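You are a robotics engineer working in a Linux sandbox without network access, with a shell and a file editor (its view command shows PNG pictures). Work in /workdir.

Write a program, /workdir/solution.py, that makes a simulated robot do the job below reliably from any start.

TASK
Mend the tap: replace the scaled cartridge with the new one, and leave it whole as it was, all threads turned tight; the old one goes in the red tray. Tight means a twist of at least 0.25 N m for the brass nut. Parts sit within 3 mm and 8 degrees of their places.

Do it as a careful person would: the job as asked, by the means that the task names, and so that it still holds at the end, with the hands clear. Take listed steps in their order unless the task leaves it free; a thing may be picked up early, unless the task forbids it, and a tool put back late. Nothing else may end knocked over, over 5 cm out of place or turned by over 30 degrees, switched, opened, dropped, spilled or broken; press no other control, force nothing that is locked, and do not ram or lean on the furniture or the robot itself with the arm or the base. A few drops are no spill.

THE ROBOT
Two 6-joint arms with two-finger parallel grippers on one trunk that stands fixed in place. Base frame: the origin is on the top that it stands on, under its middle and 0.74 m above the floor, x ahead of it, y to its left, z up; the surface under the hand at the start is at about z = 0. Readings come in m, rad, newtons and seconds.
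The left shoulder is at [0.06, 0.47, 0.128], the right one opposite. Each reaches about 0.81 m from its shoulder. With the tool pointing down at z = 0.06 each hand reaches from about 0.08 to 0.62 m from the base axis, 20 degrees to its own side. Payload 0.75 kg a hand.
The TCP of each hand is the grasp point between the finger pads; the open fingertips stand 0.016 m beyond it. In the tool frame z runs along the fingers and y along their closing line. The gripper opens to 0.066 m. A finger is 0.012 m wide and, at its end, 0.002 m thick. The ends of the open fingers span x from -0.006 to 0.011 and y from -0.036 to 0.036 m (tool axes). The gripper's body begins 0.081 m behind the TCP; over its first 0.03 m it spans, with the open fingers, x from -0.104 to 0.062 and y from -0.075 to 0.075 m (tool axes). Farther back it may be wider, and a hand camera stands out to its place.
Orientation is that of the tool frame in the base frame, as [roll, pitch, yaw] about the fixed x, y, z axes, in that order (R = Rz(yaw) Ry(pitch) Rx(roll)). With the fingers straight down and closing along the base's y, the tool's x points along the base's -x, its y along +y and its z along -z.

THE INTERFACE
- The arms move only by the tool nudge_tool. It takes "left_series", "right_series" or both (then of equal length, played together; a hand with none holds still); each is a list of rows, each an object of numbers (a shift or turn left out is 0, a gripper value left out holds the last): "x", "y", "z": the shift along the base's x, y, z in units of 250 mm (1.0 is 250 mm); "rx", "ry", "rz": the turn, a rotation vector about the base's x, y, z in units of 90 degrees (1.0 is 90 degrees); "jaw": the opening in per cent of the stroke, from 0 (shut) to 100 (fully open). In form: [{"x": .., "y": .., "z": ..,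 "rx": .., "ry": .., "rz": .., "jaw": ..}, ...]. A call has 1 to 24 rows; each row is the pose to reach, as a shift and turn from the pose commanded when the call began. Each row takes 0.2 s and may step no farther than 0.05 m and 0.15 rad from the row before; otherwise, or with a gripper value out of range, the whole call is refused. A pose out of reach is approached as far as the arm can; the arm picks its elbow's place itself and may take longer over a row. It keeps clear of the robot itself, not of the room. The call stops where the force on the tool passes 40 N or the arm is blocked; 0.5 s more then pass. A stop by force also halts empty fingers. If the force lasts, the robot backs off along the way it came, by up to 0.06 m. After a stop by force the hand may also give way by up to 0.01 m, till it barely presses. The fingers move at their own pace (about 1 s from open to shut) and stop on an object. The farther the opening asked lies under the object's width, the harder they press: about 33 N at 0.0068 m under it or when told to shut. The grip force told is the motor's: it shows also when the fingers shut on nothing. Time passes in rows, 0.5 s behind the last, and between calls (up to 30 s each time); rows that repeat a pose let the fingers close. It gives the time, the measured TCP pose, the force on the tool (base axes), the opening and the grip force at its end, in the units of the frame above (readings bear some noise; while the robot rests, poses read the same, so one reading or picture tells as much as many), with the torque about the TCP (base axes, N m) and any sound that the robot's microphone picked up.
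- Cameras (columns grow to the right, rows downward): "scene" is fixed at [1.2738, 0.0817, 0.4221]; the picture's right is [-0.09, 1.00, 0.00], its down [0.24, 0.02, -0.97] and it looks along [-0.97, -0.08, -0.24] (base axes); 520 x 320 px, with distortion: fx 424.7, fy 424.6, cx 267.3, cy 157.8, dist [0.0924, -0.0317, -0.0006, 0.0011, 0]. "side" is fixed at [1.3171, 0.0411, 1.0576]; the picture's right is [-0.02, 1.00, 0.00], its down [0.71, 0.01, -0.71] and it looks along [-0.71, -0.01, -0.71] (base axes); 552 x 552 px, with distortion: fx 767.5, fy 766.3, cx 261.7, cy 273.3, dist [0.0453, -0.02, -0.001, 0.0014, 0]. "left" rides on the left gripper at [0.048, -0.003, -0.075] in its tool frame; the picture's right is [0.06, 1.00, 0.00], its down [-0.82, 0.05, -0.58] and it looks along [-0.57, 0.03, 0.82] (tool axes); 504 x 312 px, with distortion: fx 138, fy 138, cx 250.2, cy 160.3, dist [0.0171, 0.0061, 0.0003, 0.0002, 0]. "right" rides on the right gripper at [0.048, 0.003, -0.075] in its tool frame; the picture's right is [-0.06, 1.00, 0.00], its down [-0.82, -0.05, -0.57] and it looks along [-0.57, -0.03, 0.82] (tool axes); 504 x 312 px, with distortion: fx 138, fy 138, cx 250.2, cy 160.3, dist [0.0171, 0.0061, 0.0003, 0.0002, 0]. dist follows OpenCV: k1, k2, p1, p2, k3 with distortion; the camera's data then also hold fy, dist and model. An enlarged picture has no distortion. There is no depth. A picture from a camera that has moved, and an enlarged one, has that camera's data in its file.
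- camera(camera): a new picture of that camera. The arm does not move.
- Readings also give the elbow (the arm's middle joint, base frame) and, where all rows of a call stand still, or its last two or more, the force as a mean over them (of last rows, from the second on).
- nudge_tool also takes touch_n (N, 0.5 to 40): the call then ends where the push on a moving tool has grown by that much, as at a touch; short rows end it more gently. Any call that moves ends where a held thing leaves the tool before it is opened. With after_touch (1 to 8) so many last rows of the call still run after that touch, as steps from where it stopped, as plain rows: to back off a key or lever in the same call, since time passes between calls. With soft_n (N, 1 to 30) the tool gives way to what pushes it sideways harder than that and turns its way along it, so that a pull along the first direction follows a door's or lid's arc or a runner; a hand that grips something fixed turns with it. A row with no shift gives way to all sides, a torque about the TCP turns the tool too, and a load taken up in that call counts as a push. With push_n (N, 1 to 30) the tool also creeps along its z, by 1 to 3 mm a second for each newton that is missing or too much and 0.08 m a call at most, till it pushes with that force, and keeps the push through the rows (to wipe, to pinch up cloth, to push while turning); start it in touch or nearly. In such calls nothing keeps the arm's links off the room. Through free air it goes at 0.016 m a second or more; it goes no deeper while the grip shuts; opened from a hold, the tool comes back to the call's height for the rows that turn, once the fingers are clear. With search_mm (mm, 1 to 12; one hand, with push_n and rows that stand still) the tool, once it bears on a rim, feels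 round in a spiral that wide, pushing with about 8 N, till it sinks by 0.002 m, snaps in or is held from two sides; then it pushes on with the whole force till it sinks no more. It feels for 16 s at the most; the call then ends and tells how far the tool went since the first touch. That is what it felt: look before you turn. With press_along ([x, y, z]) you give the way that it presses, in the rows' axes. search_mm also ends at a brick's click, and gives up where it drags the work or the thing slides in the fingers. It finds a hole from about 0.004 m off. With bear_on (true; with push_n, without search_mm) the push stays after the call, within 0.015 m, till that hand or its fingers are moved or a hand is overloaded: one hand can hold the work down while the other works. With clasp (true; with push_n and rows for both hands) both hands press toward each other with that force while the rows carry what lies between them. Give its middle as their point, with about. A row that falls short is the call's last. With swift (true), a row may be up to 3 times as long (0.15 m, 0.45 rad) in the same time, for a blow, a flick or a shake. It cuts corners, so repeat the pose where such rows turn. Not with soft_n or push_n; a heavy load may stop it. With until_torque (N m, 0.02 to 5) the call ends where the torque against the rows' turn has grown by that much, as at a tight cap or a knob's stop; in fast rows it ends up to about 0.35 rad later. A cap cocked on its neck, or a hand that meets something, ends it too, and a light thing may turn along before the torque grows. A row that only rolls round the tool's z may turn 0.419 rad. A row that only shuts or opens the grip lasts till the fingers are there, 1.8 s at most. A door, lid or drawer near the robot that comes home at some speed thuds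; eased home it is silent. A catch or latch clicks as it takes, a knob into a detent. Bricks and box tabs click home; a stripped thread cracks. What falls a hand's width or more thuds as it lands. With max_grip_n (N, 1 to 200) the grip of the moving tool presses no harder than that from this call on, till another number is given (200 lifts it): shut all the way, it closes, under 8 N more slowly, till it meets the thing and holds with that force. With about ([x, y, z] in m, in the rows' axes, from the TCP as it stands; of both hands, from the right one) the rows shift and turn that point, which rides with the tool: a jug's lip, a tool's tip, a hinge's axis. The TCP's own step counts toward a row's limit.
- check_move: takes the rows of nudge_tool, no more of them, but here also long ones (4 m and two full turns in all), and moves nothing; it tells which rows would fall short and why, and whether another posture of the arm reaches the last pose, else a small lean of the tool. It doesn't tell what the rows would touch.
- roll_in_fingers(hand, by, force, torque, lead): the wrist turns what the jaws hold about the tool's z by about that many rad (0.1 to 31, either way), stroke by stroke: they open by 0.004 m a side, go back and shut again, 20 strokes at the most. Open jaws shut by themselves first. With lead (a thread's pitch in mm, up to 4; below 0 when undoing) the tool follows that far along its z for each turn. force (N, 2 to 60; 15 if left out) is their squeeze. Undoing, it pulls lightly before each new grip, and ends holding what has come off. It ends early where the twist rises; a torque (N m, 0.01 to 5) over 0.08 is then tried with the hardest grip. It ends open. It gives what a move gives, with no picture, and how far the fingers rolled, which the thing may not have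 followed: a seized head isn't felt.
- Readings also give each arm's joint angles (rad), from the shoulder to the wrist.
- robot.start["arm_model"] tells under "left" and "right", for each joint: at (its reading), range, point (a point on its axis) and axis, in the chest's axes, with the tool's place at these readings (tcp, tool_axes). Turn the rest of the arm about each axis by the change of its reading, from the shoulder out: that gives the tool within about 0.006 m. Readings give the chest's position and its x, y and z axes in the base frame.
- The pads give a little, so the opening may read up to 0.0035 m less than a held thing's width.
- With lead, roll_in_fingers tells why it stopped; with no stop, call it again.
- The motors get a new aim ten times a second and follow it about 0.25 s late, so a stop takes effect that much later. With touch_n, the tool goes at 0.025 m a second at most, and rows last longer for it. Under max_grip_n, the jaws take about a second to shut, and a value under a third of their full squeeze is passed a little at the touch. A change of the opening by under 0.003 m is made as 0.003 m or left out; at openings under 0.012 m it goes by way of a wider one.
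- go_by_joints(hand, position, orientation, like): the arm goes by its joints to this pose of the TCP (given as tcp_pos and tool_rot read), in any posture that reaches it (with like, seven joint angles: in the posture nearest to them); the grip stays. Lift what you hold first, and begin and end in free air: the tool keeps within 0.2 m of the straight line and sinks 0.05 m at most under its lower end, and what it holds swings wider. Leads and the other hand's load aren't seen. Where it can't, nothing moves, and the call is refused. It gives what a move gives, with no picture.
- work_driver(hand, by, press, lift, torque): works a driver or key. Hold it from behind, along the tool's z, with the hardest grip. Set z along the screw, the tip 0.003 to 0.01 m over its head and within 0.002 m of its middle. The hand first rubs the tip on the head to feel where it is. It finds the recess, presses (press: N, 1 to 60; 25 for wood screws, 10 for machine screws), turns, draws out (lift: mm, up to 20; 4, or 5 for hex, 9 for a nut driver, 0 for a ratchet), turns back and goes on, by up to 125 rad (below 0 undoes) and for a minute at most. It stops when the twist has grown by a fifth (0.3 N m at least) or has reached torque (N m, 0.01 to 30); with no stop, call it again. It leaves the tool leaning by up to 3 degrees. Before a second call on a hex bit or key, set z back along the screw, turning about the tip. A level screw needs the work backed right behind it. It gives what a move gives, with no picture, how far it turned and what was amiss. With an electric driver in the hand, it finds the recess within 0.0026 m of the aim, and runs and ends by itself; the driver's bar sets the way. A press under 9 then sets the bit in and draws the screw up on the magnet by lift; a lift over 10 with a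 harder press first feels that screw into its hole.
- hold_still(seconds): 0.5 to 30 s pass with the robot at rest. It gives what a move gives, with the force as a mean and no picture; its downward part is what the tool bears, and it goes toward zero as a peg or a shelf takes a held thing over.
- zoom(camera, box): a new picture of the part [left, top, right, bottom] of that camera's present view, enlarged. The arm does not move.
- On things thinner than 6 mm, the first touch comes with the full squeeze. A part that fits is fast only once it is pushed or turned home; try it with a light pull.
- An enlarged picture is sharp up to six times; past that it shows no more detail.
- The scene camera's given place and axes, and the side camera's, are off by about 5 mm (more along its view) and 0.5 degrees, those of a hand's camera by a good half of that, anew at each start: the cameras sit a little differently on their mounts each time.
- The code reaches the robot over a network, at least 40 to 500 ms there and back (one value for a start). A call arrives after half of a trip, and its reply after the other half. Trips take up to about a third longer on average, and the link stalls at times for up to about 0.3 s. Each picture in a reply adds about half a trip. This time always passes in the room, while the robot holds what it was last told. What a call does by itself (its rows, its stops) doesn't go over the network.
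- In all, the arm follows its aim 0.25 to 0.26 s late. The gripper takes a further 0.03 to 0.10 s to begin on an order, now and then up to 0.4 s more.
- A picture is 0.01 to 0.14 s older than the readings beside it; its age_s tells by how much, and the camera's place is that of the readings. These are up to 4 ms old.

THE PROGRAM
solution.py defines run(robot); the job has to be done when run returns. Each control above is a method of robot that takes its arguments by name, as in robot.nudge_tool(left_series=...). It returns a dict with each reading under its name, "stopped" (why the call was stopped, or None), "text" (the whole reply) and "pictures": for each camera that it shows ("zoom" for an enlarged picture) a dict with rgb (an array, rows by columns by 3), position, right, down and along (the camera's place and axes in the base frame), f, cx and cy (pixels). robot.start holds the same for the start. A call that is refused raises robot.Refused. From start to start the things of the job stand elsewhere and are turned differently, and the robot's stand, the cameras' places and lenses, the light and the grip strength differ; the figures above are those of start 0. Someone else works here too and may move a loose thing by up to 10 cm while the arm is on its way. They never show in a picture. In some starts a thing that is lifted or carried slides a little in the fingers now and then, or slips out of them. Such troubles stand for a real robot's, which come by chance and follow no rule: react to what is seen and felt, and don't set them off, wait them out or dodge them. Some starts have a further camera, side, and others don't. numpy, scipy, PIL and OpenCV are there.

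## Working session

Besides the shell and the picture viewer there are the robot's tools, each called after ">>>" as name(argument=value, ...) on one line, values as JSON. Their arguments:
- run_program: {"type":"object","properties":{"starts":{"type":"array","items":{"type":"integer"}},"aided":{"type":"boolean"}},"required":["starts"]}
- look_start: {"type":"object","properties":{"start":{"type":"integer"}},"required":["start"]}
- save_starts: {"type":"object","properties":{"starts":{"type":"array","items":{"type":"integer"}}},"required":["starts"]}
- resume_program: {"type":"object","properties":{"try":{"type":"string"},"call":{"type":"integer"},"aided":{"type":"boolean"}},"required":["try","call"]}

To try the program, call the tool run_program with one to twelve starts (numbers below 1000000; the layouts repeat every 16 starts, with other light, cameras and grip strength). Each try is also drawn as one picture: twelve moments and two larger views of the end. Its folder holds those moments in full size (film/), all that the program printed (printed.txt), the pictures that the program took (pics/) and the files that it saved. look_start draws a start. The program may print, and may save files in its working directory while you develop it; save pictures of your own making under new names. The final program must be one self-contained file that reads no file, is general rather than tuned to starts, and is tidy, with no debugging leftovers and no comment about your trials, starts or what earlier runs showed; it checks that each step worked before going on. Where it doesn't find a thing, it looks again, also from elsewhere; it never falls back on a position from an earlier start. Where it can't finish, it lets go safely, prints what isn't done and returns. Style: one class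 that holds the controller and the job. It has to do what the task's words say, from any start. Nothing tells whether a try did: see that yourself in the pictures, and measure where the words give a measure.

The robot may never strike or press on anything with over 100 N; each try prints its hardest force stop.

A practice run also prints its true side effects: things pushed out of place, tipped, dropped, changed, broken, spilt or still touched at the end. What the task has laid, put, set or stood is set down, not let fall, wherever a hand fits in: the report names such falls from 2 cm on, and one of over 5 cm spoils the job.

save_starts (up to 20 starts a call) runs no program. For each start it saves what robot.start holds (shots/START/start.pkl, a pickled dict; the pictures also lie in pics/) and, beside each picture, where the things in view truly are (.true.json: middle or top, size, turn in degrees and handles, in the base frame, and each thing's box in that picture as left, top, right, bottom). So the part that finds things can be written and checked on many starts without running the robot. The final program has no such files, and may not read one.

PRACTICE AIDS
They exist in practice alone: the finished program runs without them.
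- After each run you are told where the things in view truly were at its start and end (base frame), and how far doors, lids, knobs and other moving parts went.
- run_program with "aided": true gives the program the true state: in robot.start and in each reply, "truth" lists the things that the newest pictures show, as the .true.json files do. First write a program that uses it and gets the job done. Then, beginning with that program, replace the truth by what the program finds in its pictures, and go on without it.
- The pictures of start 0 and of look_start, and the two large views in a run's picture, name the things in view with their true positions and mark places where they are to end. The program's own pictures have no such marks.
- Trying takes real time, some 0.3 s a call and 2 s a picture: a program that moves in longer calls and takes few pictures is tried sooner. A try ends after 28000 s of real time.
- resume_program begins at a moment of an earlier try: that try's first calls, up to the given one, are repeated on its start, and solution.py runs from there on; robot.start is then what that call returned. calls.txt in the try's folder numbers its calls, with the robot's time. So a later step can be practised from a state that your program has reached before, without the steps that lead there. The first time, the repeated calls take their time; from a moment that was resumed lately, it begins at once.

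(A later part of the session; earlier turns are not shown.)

```bash
cd /workdir && cat src/3_arm.py src/4_plan.py
```

```text
class TapMender:
    """Knows where the arms and the things are, moves the hands and does the job."""

    def __init__(self, robot):
        self.robot, self.now, self.sounds = robot, robot.start, ""
        self.arms = {hand: self.arm_geometry(hand) for hand in ("left", "right")}
        self.state = np.zeros(STATES)
        self.cov = np.diag(np.concatenate(list(SPREADS.values()))) ** 2
        self.shots = dict(robot.start["pictures"])
        self.mount = {hand: inv(self.read_pose(hand)) @ self.given_pose(self.shots[hand]) for hand in self.arms}
        self.last_joints = {hand: self.joints(hand) for hand in self.arms}
        self.hand = self.worker = None
        self.aim, self.tied, self.bias = None, False, np.zeros((2, 6))
        self.on_tap = {name: np.eye(4) for name in (OLD, "nut", "dome", "lever")}  # poses on their seats
        self.loose, self.lost, self.heights, self.leaflet = {}, {}, {}, None
        self.held, self.hold, self.held_width = None, None, 0.0
        self.wrong_yaw = None

    def call(self, control, **args):
        try:
            reply = getattr(self.robot, control)(**args)
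        except self.robot.Refused as refusal:
            raise Retry(f"{control} was refused: {refusal}")
        if "right_tcp_pos" in reply:
            self.now = reply
            self.sounds += "".join(line for line in reply["text"].splitlines() if line.startswith("heard"))
        return reply

    # ---- The arms ----

    def arm_geometry(self, hand):
        model = self.now["arm_model"][hand]
        chest = pose(np.array(self.now["chest axes"]).T, self.now["chest position"])
        live = np.flatnonzero(length(np.array(model["axis"])) > 0.5)
        return dict(live=live, at=np.array(model["at"])[live], points=put(chest, model["point"])[live],
                    axes=unit(np.array(model["axis"])[live] @ chest[:3, :3].T),
                    tool=chest @ rigid(model["tool_axes"], model["tcp"]))

    def shoulder(self, hand):
        return self.arms[hand]["points"][1]

    def forward(self, hand, q):
        """The tool's pose and the joints' points and axes."""
        arm, T, points, axes = self.arms[hand], np.eye(4), [], []
        for point, axis, angle in zip(arm["points"], arm["axes"], q - arm["at"]):
            points.append(put(T, point))
            axes.append(T[:3, :3] @ axis)
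            R = rot(axis * angle)
            T = T @ pose(R, point - R @ point)
        return T @ arm["tool"], np.array(points), np.array(axes)

    def inverse(self, hand, goal, q):
        """The joint angles near q that bring the tool to the goal, or None."""
        q = np.array(q, float)
        for _ in range(60):
            T, points, axes = self.forward(hand, q)
            error = gap(T, goal)
            if np.abs(error).max() < 2e-5:
                return np.r_[q[:5], (q[5] + np.pi) % TURN - np.pi]
            J = np.vstack([np.cross(axes, T[:3, 3] - points).T, axes.T])
            step = np.linalg.solve(J.T @ J + 1e-6 * np.eye(6), J.T @ error)
            q += step * min(1, 0.25 / np.abs(step[:5]).max(), 1 / np.abs(step).max())
        return None

    def read_pose(self, hand):
        return pose(Rotation.from_euler("xyz", self.now[hand + "_tool_rot"]).as_matrix(), self.now[hand + "_tcp_pos"])

    def joints(self, hand):
        """The joints as read, to the finer resolution of the tool's reading."""
        q = np.array(self.now[hand + "_joint angles"])[self.arms[hand]["live"]]
        fine = self.inverse(hand, self.read_pose(hand), q)
        return q if fine is None or np.abs(fine - q).max() > 0.05 else fine

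    def tool(self):
        """Where the hand in use truly is."""
        return self.forward(self.hand, self.joints(self.hand) + self.state[AT[self.hand]])[0]

    def opening(self):
        return self.now[self.hand + "_gripper_width"]

    def joints_for(self, goal, near):
        """What the joints will read when the hand in use is truly at the goal."""
        offsets = self.state[AT[self.hand]]
        q = self.inverse(self.hand, goal, near + offsets)
        if q is None:
            raise Retry("a pose is out of reach")
        return q - offsets

    # ---- Moving. The robot takes steps from the pose last commanded, which is kept as the aim. ----

    def nudge(self, steps, jaw=None, **how):
        """Plays rows of nudges from the aim; tells why the call was stopped, if it was."""
        rows = [dict(zip(("x", "y", "z", "rx", "ry", "rz"), map(float, step / np.repeat([0.25, np.pi / 2], 3))))
                for step in steps]
        if jaw is not None:
            rows = [dict(row, jaw=100 * jaw / JAW) for row in rows]
        stop = self.call("nudge_tool", **{self.hand + "_series": rows}, **how)["stopped"]
        if not stop:
            self.aim = nudged(self.aim, steps[-1])
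        else:
            self.aim, self.tied = self.read_pose(self.hand) if "the measured one" in stop else self.resting_aim(), False
            if "left the tool" in stop:
                self.call("hold_still", seconds=1.5)
        if self.held and self.opening() < self.held_width - 0.004:
            raise Retry(f"the {self.lose(self.held)} slipped out of the fingers")
        return stop

    def set_jaw(self, opening):
        self.nudge([np.zeros(6)], opening)

    def slack(self, q):
        points = self.forward(self.hand, q)[1]
        return SLACK + length((points[4] - points[1])[:2]) * SLACK_PER_M + self.bias

    def resting_aim(self):
        """The command under which the arm stays where it is."""
        q = self.joints(self.hand)
        return self.forward(self.hand, q + self.slack(q).mean(0))[0]

    def tie(self):
        """Commands the present pose outright, so that the aim is known exactly again."""
        aim, like = self.resting_aim(), np.zeros(7)
        like[self.arms[self.hand]["live"]] = self.joints(self.hand)
        with suppress(Retry):
            stop = self.call("go_by_joints", hand=self.hand, position=aim[:3, 3].tolist(), like=like.tolist(),
                             orientation=Rotation.from_matrix(aim[:3, :3]).as_euler("xyz").tolist())["stopped"]
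            self.aim, self.tied = aim, not stop

    def follow(self, path, jaw=None, touching=False):
        """Leads the joints along a path, allowing for their friction and sag. In free air it
        learns from where they stop, and leaves the command where they don't creep."""
        q = self.joints(self.hand)
        if np.abs(path[-1] - q)[:3].max() > 0.1:
            self.bias *= 0.3
        back, on = self.slack(q)
        aim = self.inverse(self.hand, self.aim, q)
        share = np.full(6, 0.5) if aim is None else ((aim - q - back) / (on - back)).clip(0, 1)
        aims = []
        for to in path:
            share, q = (share + (to - q) / 0.001).clip(0, 1), to
            back, on = self.slack(q)
            aims.append(self.forward(self.hand, q + back + share * (on - back))[0])
        aims += [aims[-1], aims[-1], aims[-1] if touching else self.forward(self.hand, q + (back + on) / 2)[0]]
        rows = [self.aim]
        for aim in aims:
            step = gap(rows[-1], aim)
            parts = int(max(length(step[:3]) / 0.045, length(step[3:]) / 0.14)) + 1
            rows += list(nudged(rows[-1], np.linspace(0, step, parts + 1)[1:]))
        for part in np.array_split(rows[1:], (len(rows) + 20) // 22):
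            stop = self.nudge([gap(self.aim, T) for T in part], jaw)
            if stop:
                return stop
        if not touching:
            self.bias += 0.5 * (q - self.joints(self.hand)).clip(-0.005, 0.005) * [share == 0, share == 1]
        return None

    def move(self, goal, step=0.015, touching=False):
        """Goes straight to the goal, slowing toward its end."""
        start, path = self.tool(), [self.joints(self.hand)]
        way = gap(start, goal)
        count = int(max(length(way[:3]) / step, length(way[3:]) / 0.08)) + 1
        for share in np.sin(np.linspace(0, np.pi / 2, count + 1)[1:]):
            path.append(self.joints_for(nudged(start, way * share), path[-1]))
        return self.follow(path[1:], touching=touching)

    def relax(self):
        self.follow([self.joints(self.hand)])

    def settle(self, goal):
        for _ in range(3):
            error = gap(self.tool(), goal)
            if length(error[:2]) < 0.0007 and abs(error[2]) < 0.0015 and length(error[3:]) < 0.012:
                break
            if self.move(goal):
                raise Retry("the hand met something")

    def bear_down(self, force):
        """Presses straight down with about that force, then eases off."""
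        q = self.joints(self.hand)
        T, points, axes = self.forward(self.hand, q)
        give = np.cross(axes, T[:3, 3] - points) @ (-force * UP) / STIFFNESS
        self.follow(np.linspace(q, q + give, 7)[1:], touching=True)
        self.relax()

    def roll(self):
        """The wrist's roll, anticlockwise as seen from above."""
        arm = self.arms[self.hand]
        return -self.joints(self.hand)[5] * np.sign(arm["axes"][5] @ arm["tool"][:3, 2])

    def spin(self, angle, step=0.4, **how):
        """Rolls the wrist alone, anticlockwise as seen from above."""
        calls = int(abs(angle) / step / 22) + 1
        shares = np.r_[np.linspace(0, 1, int(abs(angle) / step / calls) + 2)[1:], 1]
        for _ in range(calls):
            stop = self.nudge(np.outer(shares, np.r_[0, 0, 0, -self.aim[:3, 2] * angle / calls]), **how)
            if stop:
                return stop
        return None

    def eased(self, T):
        """The pose T, leaning outward as far as the reach and the elbow ask for."""
        side = unit(np.cross(T[:3, 3] - self.shoulder(self.hand), UP))
        poses = nudged(T, np.outer(np.arange(0, 1, 0.01), np.r_[0, 0, 0, side]))
        return poses[self.arm_room(self.hand, poses).clip(None, 0.002).argmax()]

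    def raised(self, T, z):
        """The pose T lifted to the height z; it leans no sooner than it has to."""
        if z <= T[2, 3]:
            return T
        straight = lifted(T, z - T[2, 3])
        return nudged(straight, gap(straight, self.eased(straight)) * min((z - T[2, 3]) / 0.02, 1))

    def hover(self, T, z):
        """The pose T drawn back along the fingers till the open hand is above the height z and under nothing."""
        poses = T @ pose(p=np.outer(np.arange(0, 0.15, 0.002), -UP))
        P = put(poses, hand_points(JAW))
        room = np.minimum(P[..., 2] - z, self.clearance(P) - 0.002).min(1)
        return self.eased(poses[room.clip(None, 0).argmax()])

    def travel(self, goal, jaw=None):
        """Goes up, across and down to the goal, at the lowest height that clears everything."""
        if not self.tied:
            self.tie()
        start, offsets, best = self.tool(), self.state[AT[self.hand]], (-np.inf, None, None)
        for level in np.arange(min(start[2, 3], goal[2, 3]), 0.4, 0.02):
            try:
                first = self.joints_for(self.raised(start, level), self.joints(self.hand))
                last = self.joints_for(self.raised(goal, level), first)
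            except Retry:
                continue
            count = int(np.abs((last - first) * [1, 1, 1, 0.5, 0.5, 0.5]).max() / 0.045) + 2
            across = first + np.outer(0.5 - 0.5 * np.cos(np.linspace(0, np.pi, count + 1)), last - first)
            tools = np.array([self.forward(self.hand, q + offsets)[0] for q in across])
            margin = self.passage(tools)
            if margin > best[0]:
                best = margin, level, across
            if margin > 0:
                break
        margin, level, across = best
        if margin < -0.015:
            raise Retry("no clear way")
        path = self.shaft(start, level, across[0])[::-1] + list(across) + self.shaft(goal, level, across[-1])
        if self.follow(path, jaw):
            raise Retry("the arm was stopped on its way")

    def shaft(self, T, level, q):
        """The joints' path from the level, where they read q, straight down to the pose T."""
        path, drop = [q], level - T[2, 3]
        if drop <= 0:
            return []
        for share in np.linspace(0, np.pi, int(drop / 0.015) + 3)[1:]:
            path.append(self.joints_for(self.raised(T, T[2, 3] + drop * (0.5 + 0.5 * np.cos(share))), path[-1]))
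        return path

    def use(self, hand):
        """Puts the hand in use aside and goes on with the other."""
        if hand != self.hand:
            if self.hand:
                self.stand_aside()
            self.hand, self.tied, self.bias = hand, False, np.zeros((2, 6))
            self.aim = self.resting_aim()

    def stand_aside(self):
        shoulder = self.shoulder(self.hand)
        heading = -0.5 * np.sign(shoulder[1])
        self.travel(down(vector(*(shoulder[:2] + 0.25 * vector(np.cos(heading), np.sin(heading))), 0.325), heading), JAW)

    # ---- Where things are, and where there is room ----

    def where(self, box):
        return flat(*self.state[AT[box]])

    def seat(self, name):
        return lifted(self.where("plate"), PARTS[name].seat)

    def pose_of(self, name):
        if name == self.held:
            return self.tool() @ self.hold
        if name in PARTS:
            return self.seat(name) @ self.on_tap[name] if name in self.on_tap else self.loose[name]
        return self.where("tray" if name == "tray" else "plate")

    def middle_of(self, name):
        return put(self.pose_of(name), PARTS[name].middle)

    def top_of(self, name):
        return put(self.pose_of(name), shape(name))[:, 2].max()

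    def things(self, but=()):
        """The names of everything that stands on the table."""
        return [name for name in ["plate", "body", "spout", "tray", *self.on_tap, *self.loose] if name not in but]

    def bearing(self, hand, P):
        return np.arctan2(P[..., 1] - self.shoulder(hand)[1], P[..., 0] - self.shoulder(hand)[0])

    def lose(self, name):
        """Notes that the place of a part isn't known any more."""
        self.lost[name] = self.middle_of(name)
        self.loose.pop(name, None)
        self.on_tap.pop(name, None)
        self.held = None
        return name

    def floor(self, P):
        """The height of what a thing stands on at these places."""
        z = np.zeros(P.shape[:-1])
        for box, top in (("mat", MAT_TOP), ("plate", PLATE_TOP), ("tray", TRAY_FLOOR)):
            there = np.abs(put(inv(self.where(box)), P))
            z = np.where((there[..., 0] < BOXES[box][0] / 2) & (there[..., 1] < BOXES[box][1] / 2), top, z)
        return z

    def landed(self, name, poses):
        """These poses of a part, brought to the height at which it touches the floor."""
        P = put(poses, shape(name)[::2])
        return lifted(poses, (self.floor(P) - P[..., 2]).max(-1))

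    def stands(self, name):
        """Whether a loose part stands upright on the mat or the table."""
        T = self.loose[name]
        return T[2, 2] > 0.99 and T[2, 3] < MAT_TOP + 0.006 and self.floor(T[:3, 3]) <= MAT_TOP

    def clearance(self, P, but=(), overhang=False):
        """How far the points keep off the things, the leaflet and the robot's trunk, up to 0.04 m."""
        Q = put(inv(self.leaflet), P) - LEAFLET_SLOPE
        ups = unit(np.array([LEAFLET_SLOPE, LEAFLET_PROP]))
        outs = np.cross([[1, 0, 0], [-1, 0, 0]], ups)
        across = np.where((Q @ ups[0] > 0) & (Q @ ups[1] > 0), np.hypot(Q[..., 1], Q[..., 2]), np.maximum(Q @ outs[0], Q @ outs[1]))
        leaflet = np.maximum(across, np.abs(Q[..., 0]) - LEAFLET_WIDTH / 2 - 0.005) - 0.004
        x, y, z = np.moveaxis(P, -1, 0)
        least = np.minimum(leaflet, np.hypot(x, y) - 0.055).clip(None, 0.04)
        for name in self.things(but):
            T = self.pose_of(name)
            low, high = put(T, shape(name)).min(0) - 0.04, put(T, shape(name)).max(0) + 0.04
            near = (x > low[0]) & (x < high[0]) & (y > low[1]) & (y < high[1]) & (z < high[2])
            Q = put(inv(T), P[near])
            least[near] = np.min([least[near]] + [distance(solid, Q, overhang or T[2, 2] < 0.9) for solid in SOLIDS[name]], 0)
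        return least

    def room_around(self, name, poses, overhang=False):
        return self.clearance(put(poses, shape(name)[::2]), [name], overhang).min(-1)

    def posture(self, hand, tools):
        """For tool poses: the reach to spare, the elbow, the wrist, and the wrist's bend and roll."""
        wrist = tools[..., :3, 3] - WRIST * tools[..., :3, 2]
        span = length(wrist - self.shoulder(hand))
        way = unit(wrist - self.shoulder(hand))
        along = (UPPER_ARM ** 2 - FOREARM ** 2 + span ** 2) / (2 * span)
        out = np.sqrt((UPPER_ARM ** 2 - along ** 2).clip(0))
        elbow = self.shoulder(hand) + way * along[..., None] + unit(UP - way * way[..., 2:]) * out[..., None]
        forearm = unit(wrist - elbow)
        hinge = np.cross(forearm, tools[..., :3, 2])
        bend = np.arccos(dot(forearm, tools[..., :3, 2]).clip(-1, 1))
        roll = np.arctan2(dot(hinge, tools[..., :3, 0]), dot(hinge, tools[..., :3, 1]))
        return np.minimum(0.6 - span, span - 0.18), elbow, wrist, bend, roll

    def arm_room(self, hand, tools):
        """Above 0 where the arm has reach to spare and its links keep off the things. The upper arm is cranked upward."""
        spare, elbow, wrist = self.posture(hand, tools)[:3]
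        shoulder = self.shoulder(hand)
        way = elbow - shoulder
        crank = shoulder + 0.72 * way + 0.044 * unit(np.cross(np.cross(way, UP), way))
        links = [np.linspace(a, b, 8, axis=1) for a, b in (((crank + shoulder) / 2, crank), (crank, elbow), (elbow, wrist))]
        return np.minimum(0.5 * spare - 0.003, 0.7 * (self.clearance(np.hstack(links)).min(1) - 0.026))

    def off_floor(self, tools, opening):
        """Above 0 where the hand keeps off the floor: the fingertips barely, the rest well."""
        P = put(tools, hand_points(opening))
        return (P[..., 2] - self.floor(P) + 0.1 * hand_points(opening)[:, 2]).min(-1) - 0.001

    def ease(self, hand, tools, opening=JAW, but=(), overhang=False):
        """Above 0 for tool poses that the hand can take; the higher, the roomier and plainer."""
        spare, _, _, bend, roll = self.posture(hand, tools)
        lean = np.arccos(-tools[..., 2, 2].clip(-1, 1))
        margin = np.minimum(spare, 0.1 * np.min([2.15 - bend, bend - 0.3, ROLL_LIMIT - np.abs(roll), 1.15 - lean], 0))
        for room in (lambda T: self.arm_room(hand, T),
                     lambda T: np.where(self.off_floor(T, opening) > 0, 1, -0.01),
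                     lambda T: self.clearance(put(T, hand_points(opening)), but, overhang).min(1) - 0.003):
            able = margin > -0.005
            margin[able] = np.minimum(margin[able], room(tools[able]))
        effort = 0.005 * lean + 0.0004 * np.abs(roll) + 0.003 * np.abs(tools[..., 2, 1])
        return np.where(margin > 0, np.minimum(margin, 0.01) + 0.01 - effort, margin)

    def passage(self, tools):
        """Above 0 if the hand and what it holds pass well clear of everything along these poses."""
        P = put(tools, np.vstack([hand_points(JAW)] + ([put(self.hold, shape(self.held))] if self.held else [])))
        room = np.minimum(self.clearance(P), P[..., 2] - MAT_TOP).min(1)
        near = np.minimum(length(tools[:, :3, 3] - tools[0, :3, 3]), length(tools[:, :3, 3] - tools[-1, :3, 3]))
        return min((room - np.minimum(0.002 + 0.5 * near, 0.02)).min(), self.arm_room(self.hand, tools).min() + 0.001)

    # ---- Choosing how to take a part and where to set it down ----

    def free_places(self, name, attitude, step=0.01):
        """The poses in which a part can rest in that attitude on the mat, or on the table just behind and beside it."""
        upright, radius = not any(attitude), SOLIDS[name][0][4]
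        corner = np.array(BOXES["mat"][:2]) / 2 - radius - 0.004
        spots = put(self.where("mat"), grid(*[np.arange(end + 0.12, -end, -step) for end in corner], [0]))
        under = self.floor(spots[:, None] + circle(radius + (0.002 if upright else 0.015), 0, 8))
        spots = spots[(np.ptp(under, axis=1) == 0) & (under[:, 0] <= MAT_TOP) & (length(spots - self.shoulder(self.worker)) < 0.68)]
        poses = self.resting(name, attitude, spots)
        return poses[self.room_around(name, poses) > (0.008 if upright else 0.02)]

    def resting(self, name, attitude, spots):
        """The poses of a part in that attitude on the floor over these spots, turned all ways round."""
        R = rot(vector(0, 0, self.state[AT["plate"]][2] + around(12))) @ tilted(attitude)
        return self.landed(name, pose(R, spots[:, None] - R @ (PARTS[name].middle * UP)).reshape(-1, 4, 4))

    def berths(self, name):
        """Yields the poses in which a part may be let go, with their costs, one attitude after the other."""
        if name == OLD:
            for attitude in PARTS[name].attitudes:
                poses = self.resting(name, attitude, put(self.where("tray"), grid(*[np.linspace(-0.024, 0.024, 7)] * 2, [0])))
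                room = self.room_around(name, poses)
                if (room > 0.003).any():
                    yield poses[room > 0.003], 0.3 * (0.03 - room[room > 0.003])
        for attitude in PARTS[name].attitudes:
            poses = self.free_places(name, attitude, 0.02 if any(attitude) else 0.01)
            ease = self.ease_after(name, poses) if len(poses) else np.zeros(0)
            able = ease > -0.002
            if able.any():
                yield poses[able], self.crowding(name, poses[able]) - ease[able]

    def ease_after(self, name, poses):
        """How easily a part let go in these poses is taken again: upright, by the working hand; else by
        either hand, from as near its top as may be."""
        if poses[0, 2, 2] > np.cos(1):
            P = poses[:, None, :3, 3] * [1, 1, 0] + PARTS[name].grips[0][0] + self.floor(poses[:, :3, 3])[:, None, None] * UP
            tools = down(P, self.bearing(self.worker, P) + np.array([0, 0, 1.5, -1.5]), np.array([0.1, 0.25, 0, 0]))
            return self.ease(self.worker, tools, but=[name]).max(1)
        tools = np.vstack([tools.reshape(-1, 4, 4) for tools, _ in grasps(name)])
        there = poses[0] @ tools
        fit = (there[:, 2, 2] < -np.cos(0.85)) & (self.off_floor(there, JAW) > 0)
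        cost = tools[:, 2, 2] + np.abs(there[:, 2, 1]) + 20 * self.sag(name, poses[0], tools)
        tools = tools[np.argsort(np.where(fit, cost, 9))[:4]]
        return np.max([self.ease(hand, poses[:, None] @ tools, but=[name]).max(1) for hand in self.arms], 0)

    @staticmethod
    def sag(name, T, tools):
        """The arm with which the weight of a part at T twists it between the pads."""
        return length(((put(tools, PAD * UP) - PARTS[name].middle) @ T[:3, :3].T)[..., :2])

    def crowding(self, name, poses):
        """The cost of these poses for a loose part: it had best stand free on the mat near the tap,
        and take up little of the room that the parts still on the tap will need."""
        P = poses[:, :3, 3]
        cost = 0.004 * (self.floor(P) < MAT_TOP) + 0.005 * length(P - self.where("plate")[:3, 3])
        cost += 0.3 * (0.03 - self.room_around(name, poses)).clip(0)
        if OLD in self.on_tap and name != "nut":
            tools = self.free_places("dome", (0, 0), 0.02) @ down(PARTS["dome"].middle, 0, 0.15)
            spots = np.unique(tools[self.ease(self.worker, tools, but=[name, "lever"]) > 0, :3, 3].round(2) * [1, 1, 0], axis=0)
            covered = np.any([distance(solid, put(inv(poses), spots)) < 0.045 for solid in SOLIDS[name]], 0)
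            cost += 0.015 * covered.sum(1) / max(len(spots), 1)
        return cost

    @staticmethod
    def spun(name, targets, tool):
        """Tilted targets for a round part, spun about its axis so that the tool is as upright as may be."""
        if PARTS[name].period == TURN or targets[0, 2, 2] > 0.99:
            return targets
        return targets @ flat(0, 0, -np.arctan2(tool[1, 2], tool[0, 2]))

    def best_target(self, hand, name, grasp, targets, cost=0.0):
        """The merit of the best of the target poses for a part so held (above 0 if the hand gets there), and that pose."""
        targets = self.spun(name, targets, grasp.tool)
        ease = self.ease(hand, targets @ grasp.tool, opening_for(grasp.width), [name])
        merit = np.where(ease > 0, 1 + ease - cost, ease)
        return merit.max(), targets[merit.argmax()]

    def best_grasp(self, hand, name, source, ways, targets, cost=0.0):
        """The merit of the best of these ways to take a part at source and bring it to a target, and that grasp."""
        choices, merits = [], [(-np.inf, None)]
        for tools, width in ways:
            ease = self.ease(hand, source @ tools, opening_for(width), [name], overhang=True)
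            ease -= (ease > 0) * np.minimum(0.2 * self.sag(name, source, tools), 0.9 * ease)
            for row in np.flatnonzero(ease.max(1) > -0.005):
                tool = tools[row, ease[row].argmax()]
                if self.off_floor(self.spun(name, targets[:1], tool) @ tool, opening_for(width)) > -0.004:
                    choices.append((ease[row].max(), Grasp(tool, width)))
        for ease, grasp in sorted(choices, key=lambda choice: -choice[0])[:60]:
            if ease < min(merits[0][0], 0) or sum(merit > 0 for merit, _ in merits) > 9:
                break
            merit = self.best_target(hand, name, grasp, targets, cost)[0]
            merits.append((ease + merit if min(ease, merit) > 0 else min(ease, merit), grasp))
            merits.sort(key=lambda pair: -pair[0])
        return merits[0]

    def entries(self, name):
        """The poses from which a part can go down onto the tap. The cartridge's feet straddle a rib
        only one way round: if it stands upright in the tap and yet too high, it goes in a quarter turn on."""
        part, plate = PARTS[name], self.where("plate")
        yaws = around(round(TURN / part.period) if part.period else 12)
        if name == NEW and self.wrong_yaw is not None:
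            yaws = yaws[np.abs(np.sin(yaws - self.wrong_yaw)) > 0.7]
        return plate @ flat(0, 0, yaws, part.entry + 0.005)

    def way_to_tap(self, name):
        """The grasp by which the working hand can carry a loose part straight to the tap, or None."""
        source = self.loose[name]
        merit, grasp = self.best_grasp(self.worker, name, source, grasps(name, True), self.entries(name))
        return grasp if merit > -0.002 and source[2, 2] > 0.9 else None

    def way_to_berth(self, name, hands, source, ways):
        """The hand and the grasp by which a part at source gets to the best kind of berth that it can."""
        found, merit = [], -np.inf
        for poses, cost in self.berths(name):
            few = some(poses, 1200)
            found += [(*self.best_grasp(hand, name, source, ways, poses[few], cost[few]), hand) for hand in hands]
            merit, grasp, hand = max(found, key=lambda way: way[0] + 0.02 * (way[0] > 0 and way[2] == self.worker))
            if merit > -0.002:
                break
        if merit < -0.005:
            raise GiveUp(f"no hand can get at the {name}")
        return hand, grasp

    def berth(self):
        """Where to set down the held part, as it is held."""
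        found = []
        for poses, cost in self.berths(self.held):
            found.append(self.best_target(self.hand, self.held, Grasp(inv(self.hold), self.held_width), poses, cost))
            if found[-1][0] > -0.003:
                break
        return max(found, key=lambda pair: pair[0])[1]

    def way_out(self, name):
        """The shift that frees a part just taken: upward, or sideways from under the spout."""
        T, others = self.pose_of(name), self.things(["spout"])
        P = put(T, shape(name))
        if not ((self.clearance(P, others) < 0.002) & (self.clearance(P, others, True) > 0.002)).any():
            return 0.015 * UP
        shifts = np.vstack([circle(far, 0.004, 16) for far in (0.02, 0.04, 0.06, 0.08)])
        along = self.room_around(name, pose(p=np.linspace(0.003 * UP, shifts, 6)) @ T, True).min(0)
        after = self.room_around(name, pose(p=shifts) @ T) - 0.004
        hand = self.ease(self.hand, pose(p=shifts) @ self.tool(), self.held_width)
        return shifts[(along.clip(None, 0.002) + after.clip(None, 0) + hand.clip(None, 0) - 0.01 * length(shifts)).argmax()]
```

```bash
cd /workdir && cat src/5_see.py
```

```text
    # ---- Seeing ----

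    @staticmethod
    def given_pose(shot):
        return rigid([shot["right"], shot["down"], shot["along"]], shot["position"])

    def picture(self, camera, shot):
        rgb = np.asarray(shot["rgb"], np.float32)
        f, c = np.array([shot["f"], shot.get("fy", shot["f"])]), np.array([shot["cx"], shot["cy"]]) - 0.5
        pic = dict(camera=camera, rgb=rgb, f=f, c=c, dist=np.array(shot.get("dist", np.zeros(5)), float),
                   field=1.3 * ((np.maximum(c, rgb.shape[1::-1] - c) / f) ** 2).sum(), given=self.given_pose(shot))
        if camera in self.arms:
            pic.update(q=self.joints(camera), opening=self.now[camera + "_gripper_width"])
        self.place_camera(pic, self.state)
        pic["mask"] = self.hidden(pic, [])
        return pic

    def look(self, camera):
        return self.picture(camera, self.call("camera", camera=camera)["pictures"][camera])

    def close_up(self, camera, point, radius):
        """An enlarged picture of what lies within that radius of the point."""
        wide = self.picture(camera, self.shots[camera])
        size = np.array(wide["rgb"].shape[1::-1])
        uv = project(wide, point + radius * np.vstack([np.eye(3), -np.eye(3)]))
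        half = size * np.clip((np.ptp(uv, axis=0) / size).max(), 0.18, 1) / 2
        middle = ((uv.min(0) + uv.max(0)) / 2).clip(half, size - half)
        box = np.r_[middle - half, middle + half].round().astype(int).tolist()
        return self.picture(camera, self.call("zoom", camera=camera, box=box)["pictures"]["zoom"])

    def place_camera(self, pic, state):
        """Sets the picture's camera pose by that state; gives how it moves with the state."""
        camera, moves = pic["camera"], np.zeros((6, STATES))
        if camera in self.arms:
            tool, points, axes = self.forward(camera, pic["q"] + state[AT[camera]])
            eye = state[AT[camera + " eye"]]
            pic["tool"] = nudged(tool, state[AT["jitter"]])
            pic["T"] = pic["tool"] @ self.mount[camera] @ pose(rot(eye[3:]), eye[:3])
            moves[:, AT[camera]] = np.vstack([np.cross(points, axes).T, axes.T])
            moves[:, AT[camera + " eye"]] = twists(pic["T"])
            moves[:, AT["jitter"]] = twists(pose(p=tool[:3, 3]))
        else:
            pic["T"] = pic["given"] @ pose(rot(state[AT[camera]][3:]), state[AT[camera]][:3])
            moves[:, AT[camera]] = twists(pic["T"])
        return moves

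    def hidden(self, pic, names):
        """A mask of what the fingers and these things cover."""
        mask = np.zeros(pic["rgb"].shape[:2], np.uint8)
        for name in names:
            for solid in SOLIDS[name]:
                paint(mask, pic, put(self.pose_of(name), outline(solid)))
        if "tool" in pic:
            for side in (-1, 1):
                paint(mask, pic, put(pic["tool"], (FINGER + [0, pic["opening"] / 2, 0]) * [1, side, 1]))
        return mask

    def register(self, pic, reaches=(10, 5, 3)):
        """Corrects the state by the boxes' edges in a picture, sought within so many pixels in turn.
        Gives, for each box, how many edge points agree and how many were in view."""
        camera, before, cov = pic["camera"], self.state, self.cov.copy()
        cov[AT["jitter"], AT["jitter"]] = np.diag(SPREADS["jitter"]) ** 2
        if camera in self.arms:
            moved = np.abs(pic["q"] - self.last_joints[camera])[:5].sum()
            cov[AT[camera], AT[camera]] += np.eye(6) * 0.002 ** 2 * moved
            self.last_joints[camera] = pic["q"]
        tall = self.things(but=BOXES) + [self.held] * bool(self.held)
        state, agreed = before.copy(), {}
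        for reach in reaches:
            self.place_camera(pic, state)
            mask = cv2.dilate(self.hidden(pic, tall), np.ones((5, 5)))
            edges = {box: find_edges(pic, box, flat(*state[AT[box]]), reach, mask) for box in BOXES}
            for spread in np.maximum(reach / np.array([3, 6, 9]) - 0.3, 0.4):
                moves = self.place_camera(pic, state)
                H, b = np.zeros((STATES, STATES)), np.zeros(STATES)
                for box, (E, at, normal, in_view) in edges.items():
                    agreed[box] = 0, in_view
                    if len(E) < 6:
                        continue
                    T, side = flat(*state[AT[box]]), E[:, 10].astype(int)
                    error, rate = edge_errors(pic, T, E, at, normal)
                    J = -rate @ moves
                    J[:, AT[box]] += rate @ twists(pose(p=T[:3, 3]))[:, [0, 1, 5]]
                    shared = np.bincount(side)[side] * (0.18 if box == "tray" else 0.03)
                    weight = 1 / (1 + (error / (1.5 * spread)) ** 2) / (spread ** 2 + shared)
                    H += J.T @ (J * weight[:, None])
                    b += J.T @ (weight * (J @ (state - before) - error))
                    agreed[box] = int((np.abs(error) < 1).sum()), in_view
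                after = np.linalg.solve(np.eye(STATES) + cov @ H, cov)
                state = before + after @ b
        state[AT["jitter"]] = after[AT["jitter"], :] = after[:, AT["jitter"]] = 0
        self.state, self.cov = state, (after + after.T) / 2
        self.place_camera(pic, state)
        return agreed

    def doubt(self, box, shift, turn):
        """Allows that a box may have moved by about so much."""
        self.cov[AT[box], AT[box]] += np.diag([shift, shift, turn]) ** 2

    def see(self):
        """A new picture from the hand in use, by which the hand finds where it is."""
        pic = self.look(self.hand)
        agreed, in_view = self.register(pic)["tray"]
        if agreed < 0.3 * in_view - 6:
            self.find_tray(pic)
        return pic

    def find_work_place(self, pics):
        """Finds the mat with the tap and the tray on it in the fixed cameras' pictures; tells whether it did."""
        state, cov = self.state, self.cov
        for _, T in seek(pics, LOOKS["work place"], flat(0.4, 0, 0), [0.022, 0.022, 0, 0, 0, TURN / 48],
                         [14, 22, 0, 0, 0, 24], doubt=0, tries=8):
            self.state, together = state.copy(), np.zeros((STATES, 3))
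            for box, middle in (("plate", [0, 0, 0]), ("mat", [0.015, -0.005, 0]), ("tray", [-0.175, 0.025, 0])):
                dx, dy, _ = T[:3, :3] @ middle
                self.state[AT[box]] = T[0, 3] + dx, T[1, 3] + dy, yaw_of(T)
                together[AT[box]] = np.array([[1, 0, -dy], [0, 1, dx], [0, 0, 1]]) * [0.02, 0.02, 0.06]
            self.cov = cov + together @ together.T
            agreed, in_view = np.sum([self.register(pic, (14, 7, 4, 3))["mat"] for pic in pics], 0)
            if agreed > max(0.55 * in_view, 50):
                return True
            self.state, self.cov = state, cov
            for pic in pics:
                self.place_camera(pic, state)
        return False

    def find_tray(self, pic):
        """Finds the tray anew, if the picture shows it elsewhere."""
        score, T = seek([pic], LOOKS["tray"], self.where("tray"), [0.008, 0.008, 0, 0, 0, 0.1], [15, 15, 0, 0, 0, 7])[0]
        if score > max(0.7, rating([pic], LOOKS["tray"], self.where("tray")[None], 0)[0] + 0.1):
            self.state[AT["tray"]] = *T[:2, 3], yaw_of(T)
            self.doubt("tray", 0.006, 0.1)
            self.register(pic)

    def find_leaflet(self, pics):
        """Finds the leaflet behind the mat. Unseen, it is taken to stand right at the mat's edge."""
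        for pic in pics:
            self.place_camera(pic, self.state)
        look, edge = LOOKS["leaflet"], self.where("mat") @ flat(0, BOXES["mat"][1] / 2, 0)
        score, T = max((seek([pic], look, edge @ flat(0, 0.096, 0), [0.012, 0.012, 0, 0, 0, 0.05], [25, 8, 0, 0, 0, 10],
                             axes=edge[:3, :3], doubt=0)[0] for pic in pics), key=lambda fit: fit[0])
        showing = [pic for pic in pics if rating([pic], look, T[None], 0.01) > 0.45]
        if score > SURE and showing:
            self.leaflet = seek(showing, look, T, [0.01, 0.01, 0, 0, 0, 0.05], [0] * 6, doubt=0, tries=1)[0][1]
        elif self.leaflet is None:
            self.leaflet = edge

    def in_sight(self, pic, P, but=()):
        """Which of the points the camera sees past the things that it knows of."""
        rays = P[:, None] + unit(pic["T"][:3, 3] - P)[:, None] * np.r_[0.002:0.1:0.004, 0.1:0.5:0.01][:, None]
        before = length(rays - P[:, None]) < length(pic["T"][:3, 3] - P)[:, None]
        return inside(pic, project(pic, P)) & ~(before & (self.clearance(rays, but, True) < -0.001)).any(1)

    def match(self, name, pic, T, steps, counts=(0,) * 6, **how):
        """The likeness and the pose of a part near the pose T, by what can be seen of it there."""
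        shown = self.in_sight(pic, put(T, LOOKS[name][:, :3]), [name])
        if shown.mean() < 0.1:
            return 0.0, T
        how = dict(dict(pivot=PARTS[name].middle, tries=1 + any(counts)), **how)
        score, T = seek([pic], LOOKS[name][shown], T, steps, counts, **how)[0]
        return score * min(shown.mean() / 0.3, 1), T

    def locate(self, name):
        """Finds a loose part anew from the hand over it; raises Retry if it isn't about where it was."""
        self.see()
        part, T, stands = PARTS[name], self.loose[name], self.stands(name)
        pic = self.close_up(self.hand, self.middle_of(name), part.size + 0.012)
        tilt, turn = 0.03 * (not stands), 0.1 * (part.period > 0 or not stands)
        score, found = self.match(name, pic, T, [0.002, 0.002, 0.0015, tilt, tilt, turn], [6, 6, 1, 0, 0, 3])
        if score < SURE or self.mistaken(name, [pic], found):
            raise Retry(f"the {self.lose(name)} isn't where it was")
        self.loose[name] = found

    @staticmethod
    def mistaken(name, pics, T):
        """Whether what was taken for one cartridge has the colours of the other."""
        old, new = (rating(pics, LOOKS[kind], T[None], 0)[0] for kind in (OLD, NEW))
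        return {OLD: new - old, NEW: old - new}.get(name, 0) > 0.05

    def suspects(self, name, pics):
        """The spots where a lost part is likeliest: where the pictures show something unknown, and on the tap."""
        plate, last = self.where("plate"), self.lost[name]
        sheet = put(plate, grid(np.arange(-0.42, 0.48, 0.003), np.arange(-0.24, 0.3, 0.003), [0.022])).reshape(300, -1, 3)
        found = []
        for pic in pics:
            mask = self.hidden(pic, self.things(["plate"]))
            paint(mask, pic, put(self.leaflet, on_leaflet(*grid([-0.215, 0.21], [0, 1]))))
            found.append(clutter(pic, sheet, cv2.dilate(mask, np.ones((5, 5)))))
        odd, shown = np.sum(found, 0)
        strength, spots = odd / (shown + 0.5), []
        for _ in range(8):
            spot = sheet.reshape(-1, 3)[strength.argmax()]
            spots.append((strength.max(), np.r_[spot[:2], self.floor(spot) + 0.02]))
            strength[length(sheet - spot) < 0.035] = 0
        spots += [(0.3, spot) for spot in put(plate, [[0.01, 0, 0.115], [0.075, 0, 0.09]]) if last[2] > 0.06]
        return [spot for _, spot in sorted(spots, key=lambda pair: 0.5 * length(pair[1] - last) - pair[0])]

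    def guesses(self, name, spot):
        """Many poses in which a part could have come to rest about a spot."""
        part, random, on_tap = PARTS[name], np.random.default_rng(0), spot[2] > 0.06
        count, radius = (120000, 0.04) if on_tap else (50000, 0.03 if name == "lever" else 0.022)
        attitudes = random.choice([turns for turns in part.attitudes if not any(0 < abs(turn) < 1 for turn in turns)], count // 3)
        R = Rotation.random(count, random_state=0).as_matrix()
        R[:count // 3] = rot(vector(0, 0, random.uniform(0, TURN, count // 3))) @ tilted(attitudes)
        poses = pose(R, spot + random.uniform(-1, 1, (count, 3)) * [radius, radius, 0.045]) @ pose(p=-part.middle)
        poses = poses if on_tap else self.landed(name, poses)
        room = self.room_around(name, poses, True)
        poses = poses[(room > -0.005) & ((room < 0.005) | (not on_tap))]
        if on_tap:
            seated = self.seat(name) @ flat(0, 0, random.uniform(0, TURN, 20000), random.exponential(0.01, 20000))
            poses = np.vstack([poses, jolted(seated, part.middle, random.normal(size=(20000, 6)) * [0.003, 0.003, 0, 0.15, 0.15, 0])])
        return poses

    def examine(self, name, spot):
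        """Looks closely at a spot from two sides. Gives the likeness and the pose of the part that would fit there best."""
        part, pics = PARTS[name], []
        for roll in (-0.8, 0.8):
            self.lookout(spot, spot[2] + 0.11, roll)
            self.see()
            pics.append(self.close_up(self.hand, spot, part.size + 0.025))
        pics.append(self.close_up("scene", spot, part.size + 0.025))
        pics = [pic for pic in pics if self.in_sight(pic, spot + circle(0.02, 0.01, 8)).mean() > 0.4]
        poses = self.guesses(name, spot)
        if len(pics) < 2 or not len(poses):
            return 0.0, None
        T = climb(pics, LOOKS[name], poses, part.middle)
        if T[2, 2] > 0.99 and spot[2] < 0.06:
            T = pose(flat(0, 0, yaw_of(T))[:3, :3], put(T, part.middle)) @ pose(p=-part.middle)
        scores = sorted(self.match(name, pic, T, [0.0012] * 3 + [0.025] * 3)[0] for pic in pics)
        return np.mean(scores[-2:]) * (not self.mistaken(name, pics, T)), T

    def search(self, name):
        """Looks for a lost part: around its last place and over each end of the mat, with either hand."""
        last = self.lost[name]
        self.set_jaw(JAW)
        self.move(self.raised(self.tool(), max(self.tool()[2, 3] + 0.02, 0.19)))
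        for hand in sorted(self.arms, key=lambda hand: hand != self.hand):
            self.take_over(hand)
            pics, tried = [], []
            for point in (last, *put(self.where("mat"), [[0.18, -0.08, 0], [-0.18, -0.08, 0]])):
                for roll in (-0.9, 0.9):
                    self.lookout(point, 0.23, roll)
                    pics.append(self.see())
                for spot in [spot for spot in self.suspects(name, pics) if all(length(spot - old) > 0.015 for old in tried)][:3]:
                    tried.append(spot)
                    score, T = self.examine(name, spot)
                    if score > SURE:
                        self.loose[name] = T
                        del self.lost[name]
                        return
        raise GiveUp(f"the {name} can't be found")

    def measure_hold(self):
        """Sees how the held part sits between the fingers: it may have slid or swung there."""
        pic = self.close_up(self.hand, self.middle_of(self.held), PARTS[self.held].size + 0.005)
        score, T = self.match(self.held, pic, pic["tool"] @ self.hold, [0.002, 0.0004, 0.002, 0, 0.06, 0.02 * (self.held == "lever")],
                              [3, 0, 4, 0, 10, 0], pivot=put(inv(self.hold), PAD * UP), axes=pic["tool"][:3, :3])
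        if score > 0.4:
            self.hold = inv(pic["tool"]) @ T

    def seen_on_tap(self, name):
        """The likeness and the pose of a part on the tap, as the scene camera sees it from the side."""
        pic = self.close_up("scene", self.middle_of(name), 0.04)
        return self.match(name, pic, self.pose_of(name), [0.0015, 0, 0.0015, 0, 0.03, 0], [2, 0, 10, 0, 0, 0],
                          axes=flat(0, 0, yaw_of(pic["T"]))[:3, :3], doubt=0.005)

    def rise_of(self, name):
        """How much higher a part sits on the tap than it, or the old cartridge, did at first."""
        score, T = self.seen_on_tap(name)
        first_score, first_height = self.heights[OLD if name == NEW else name]
        if score < 0.6 * first_score:
            raise Retry(f"the {self.lose(name)} isn't seen on its seat")
        return T[2, 3] - first_height
```

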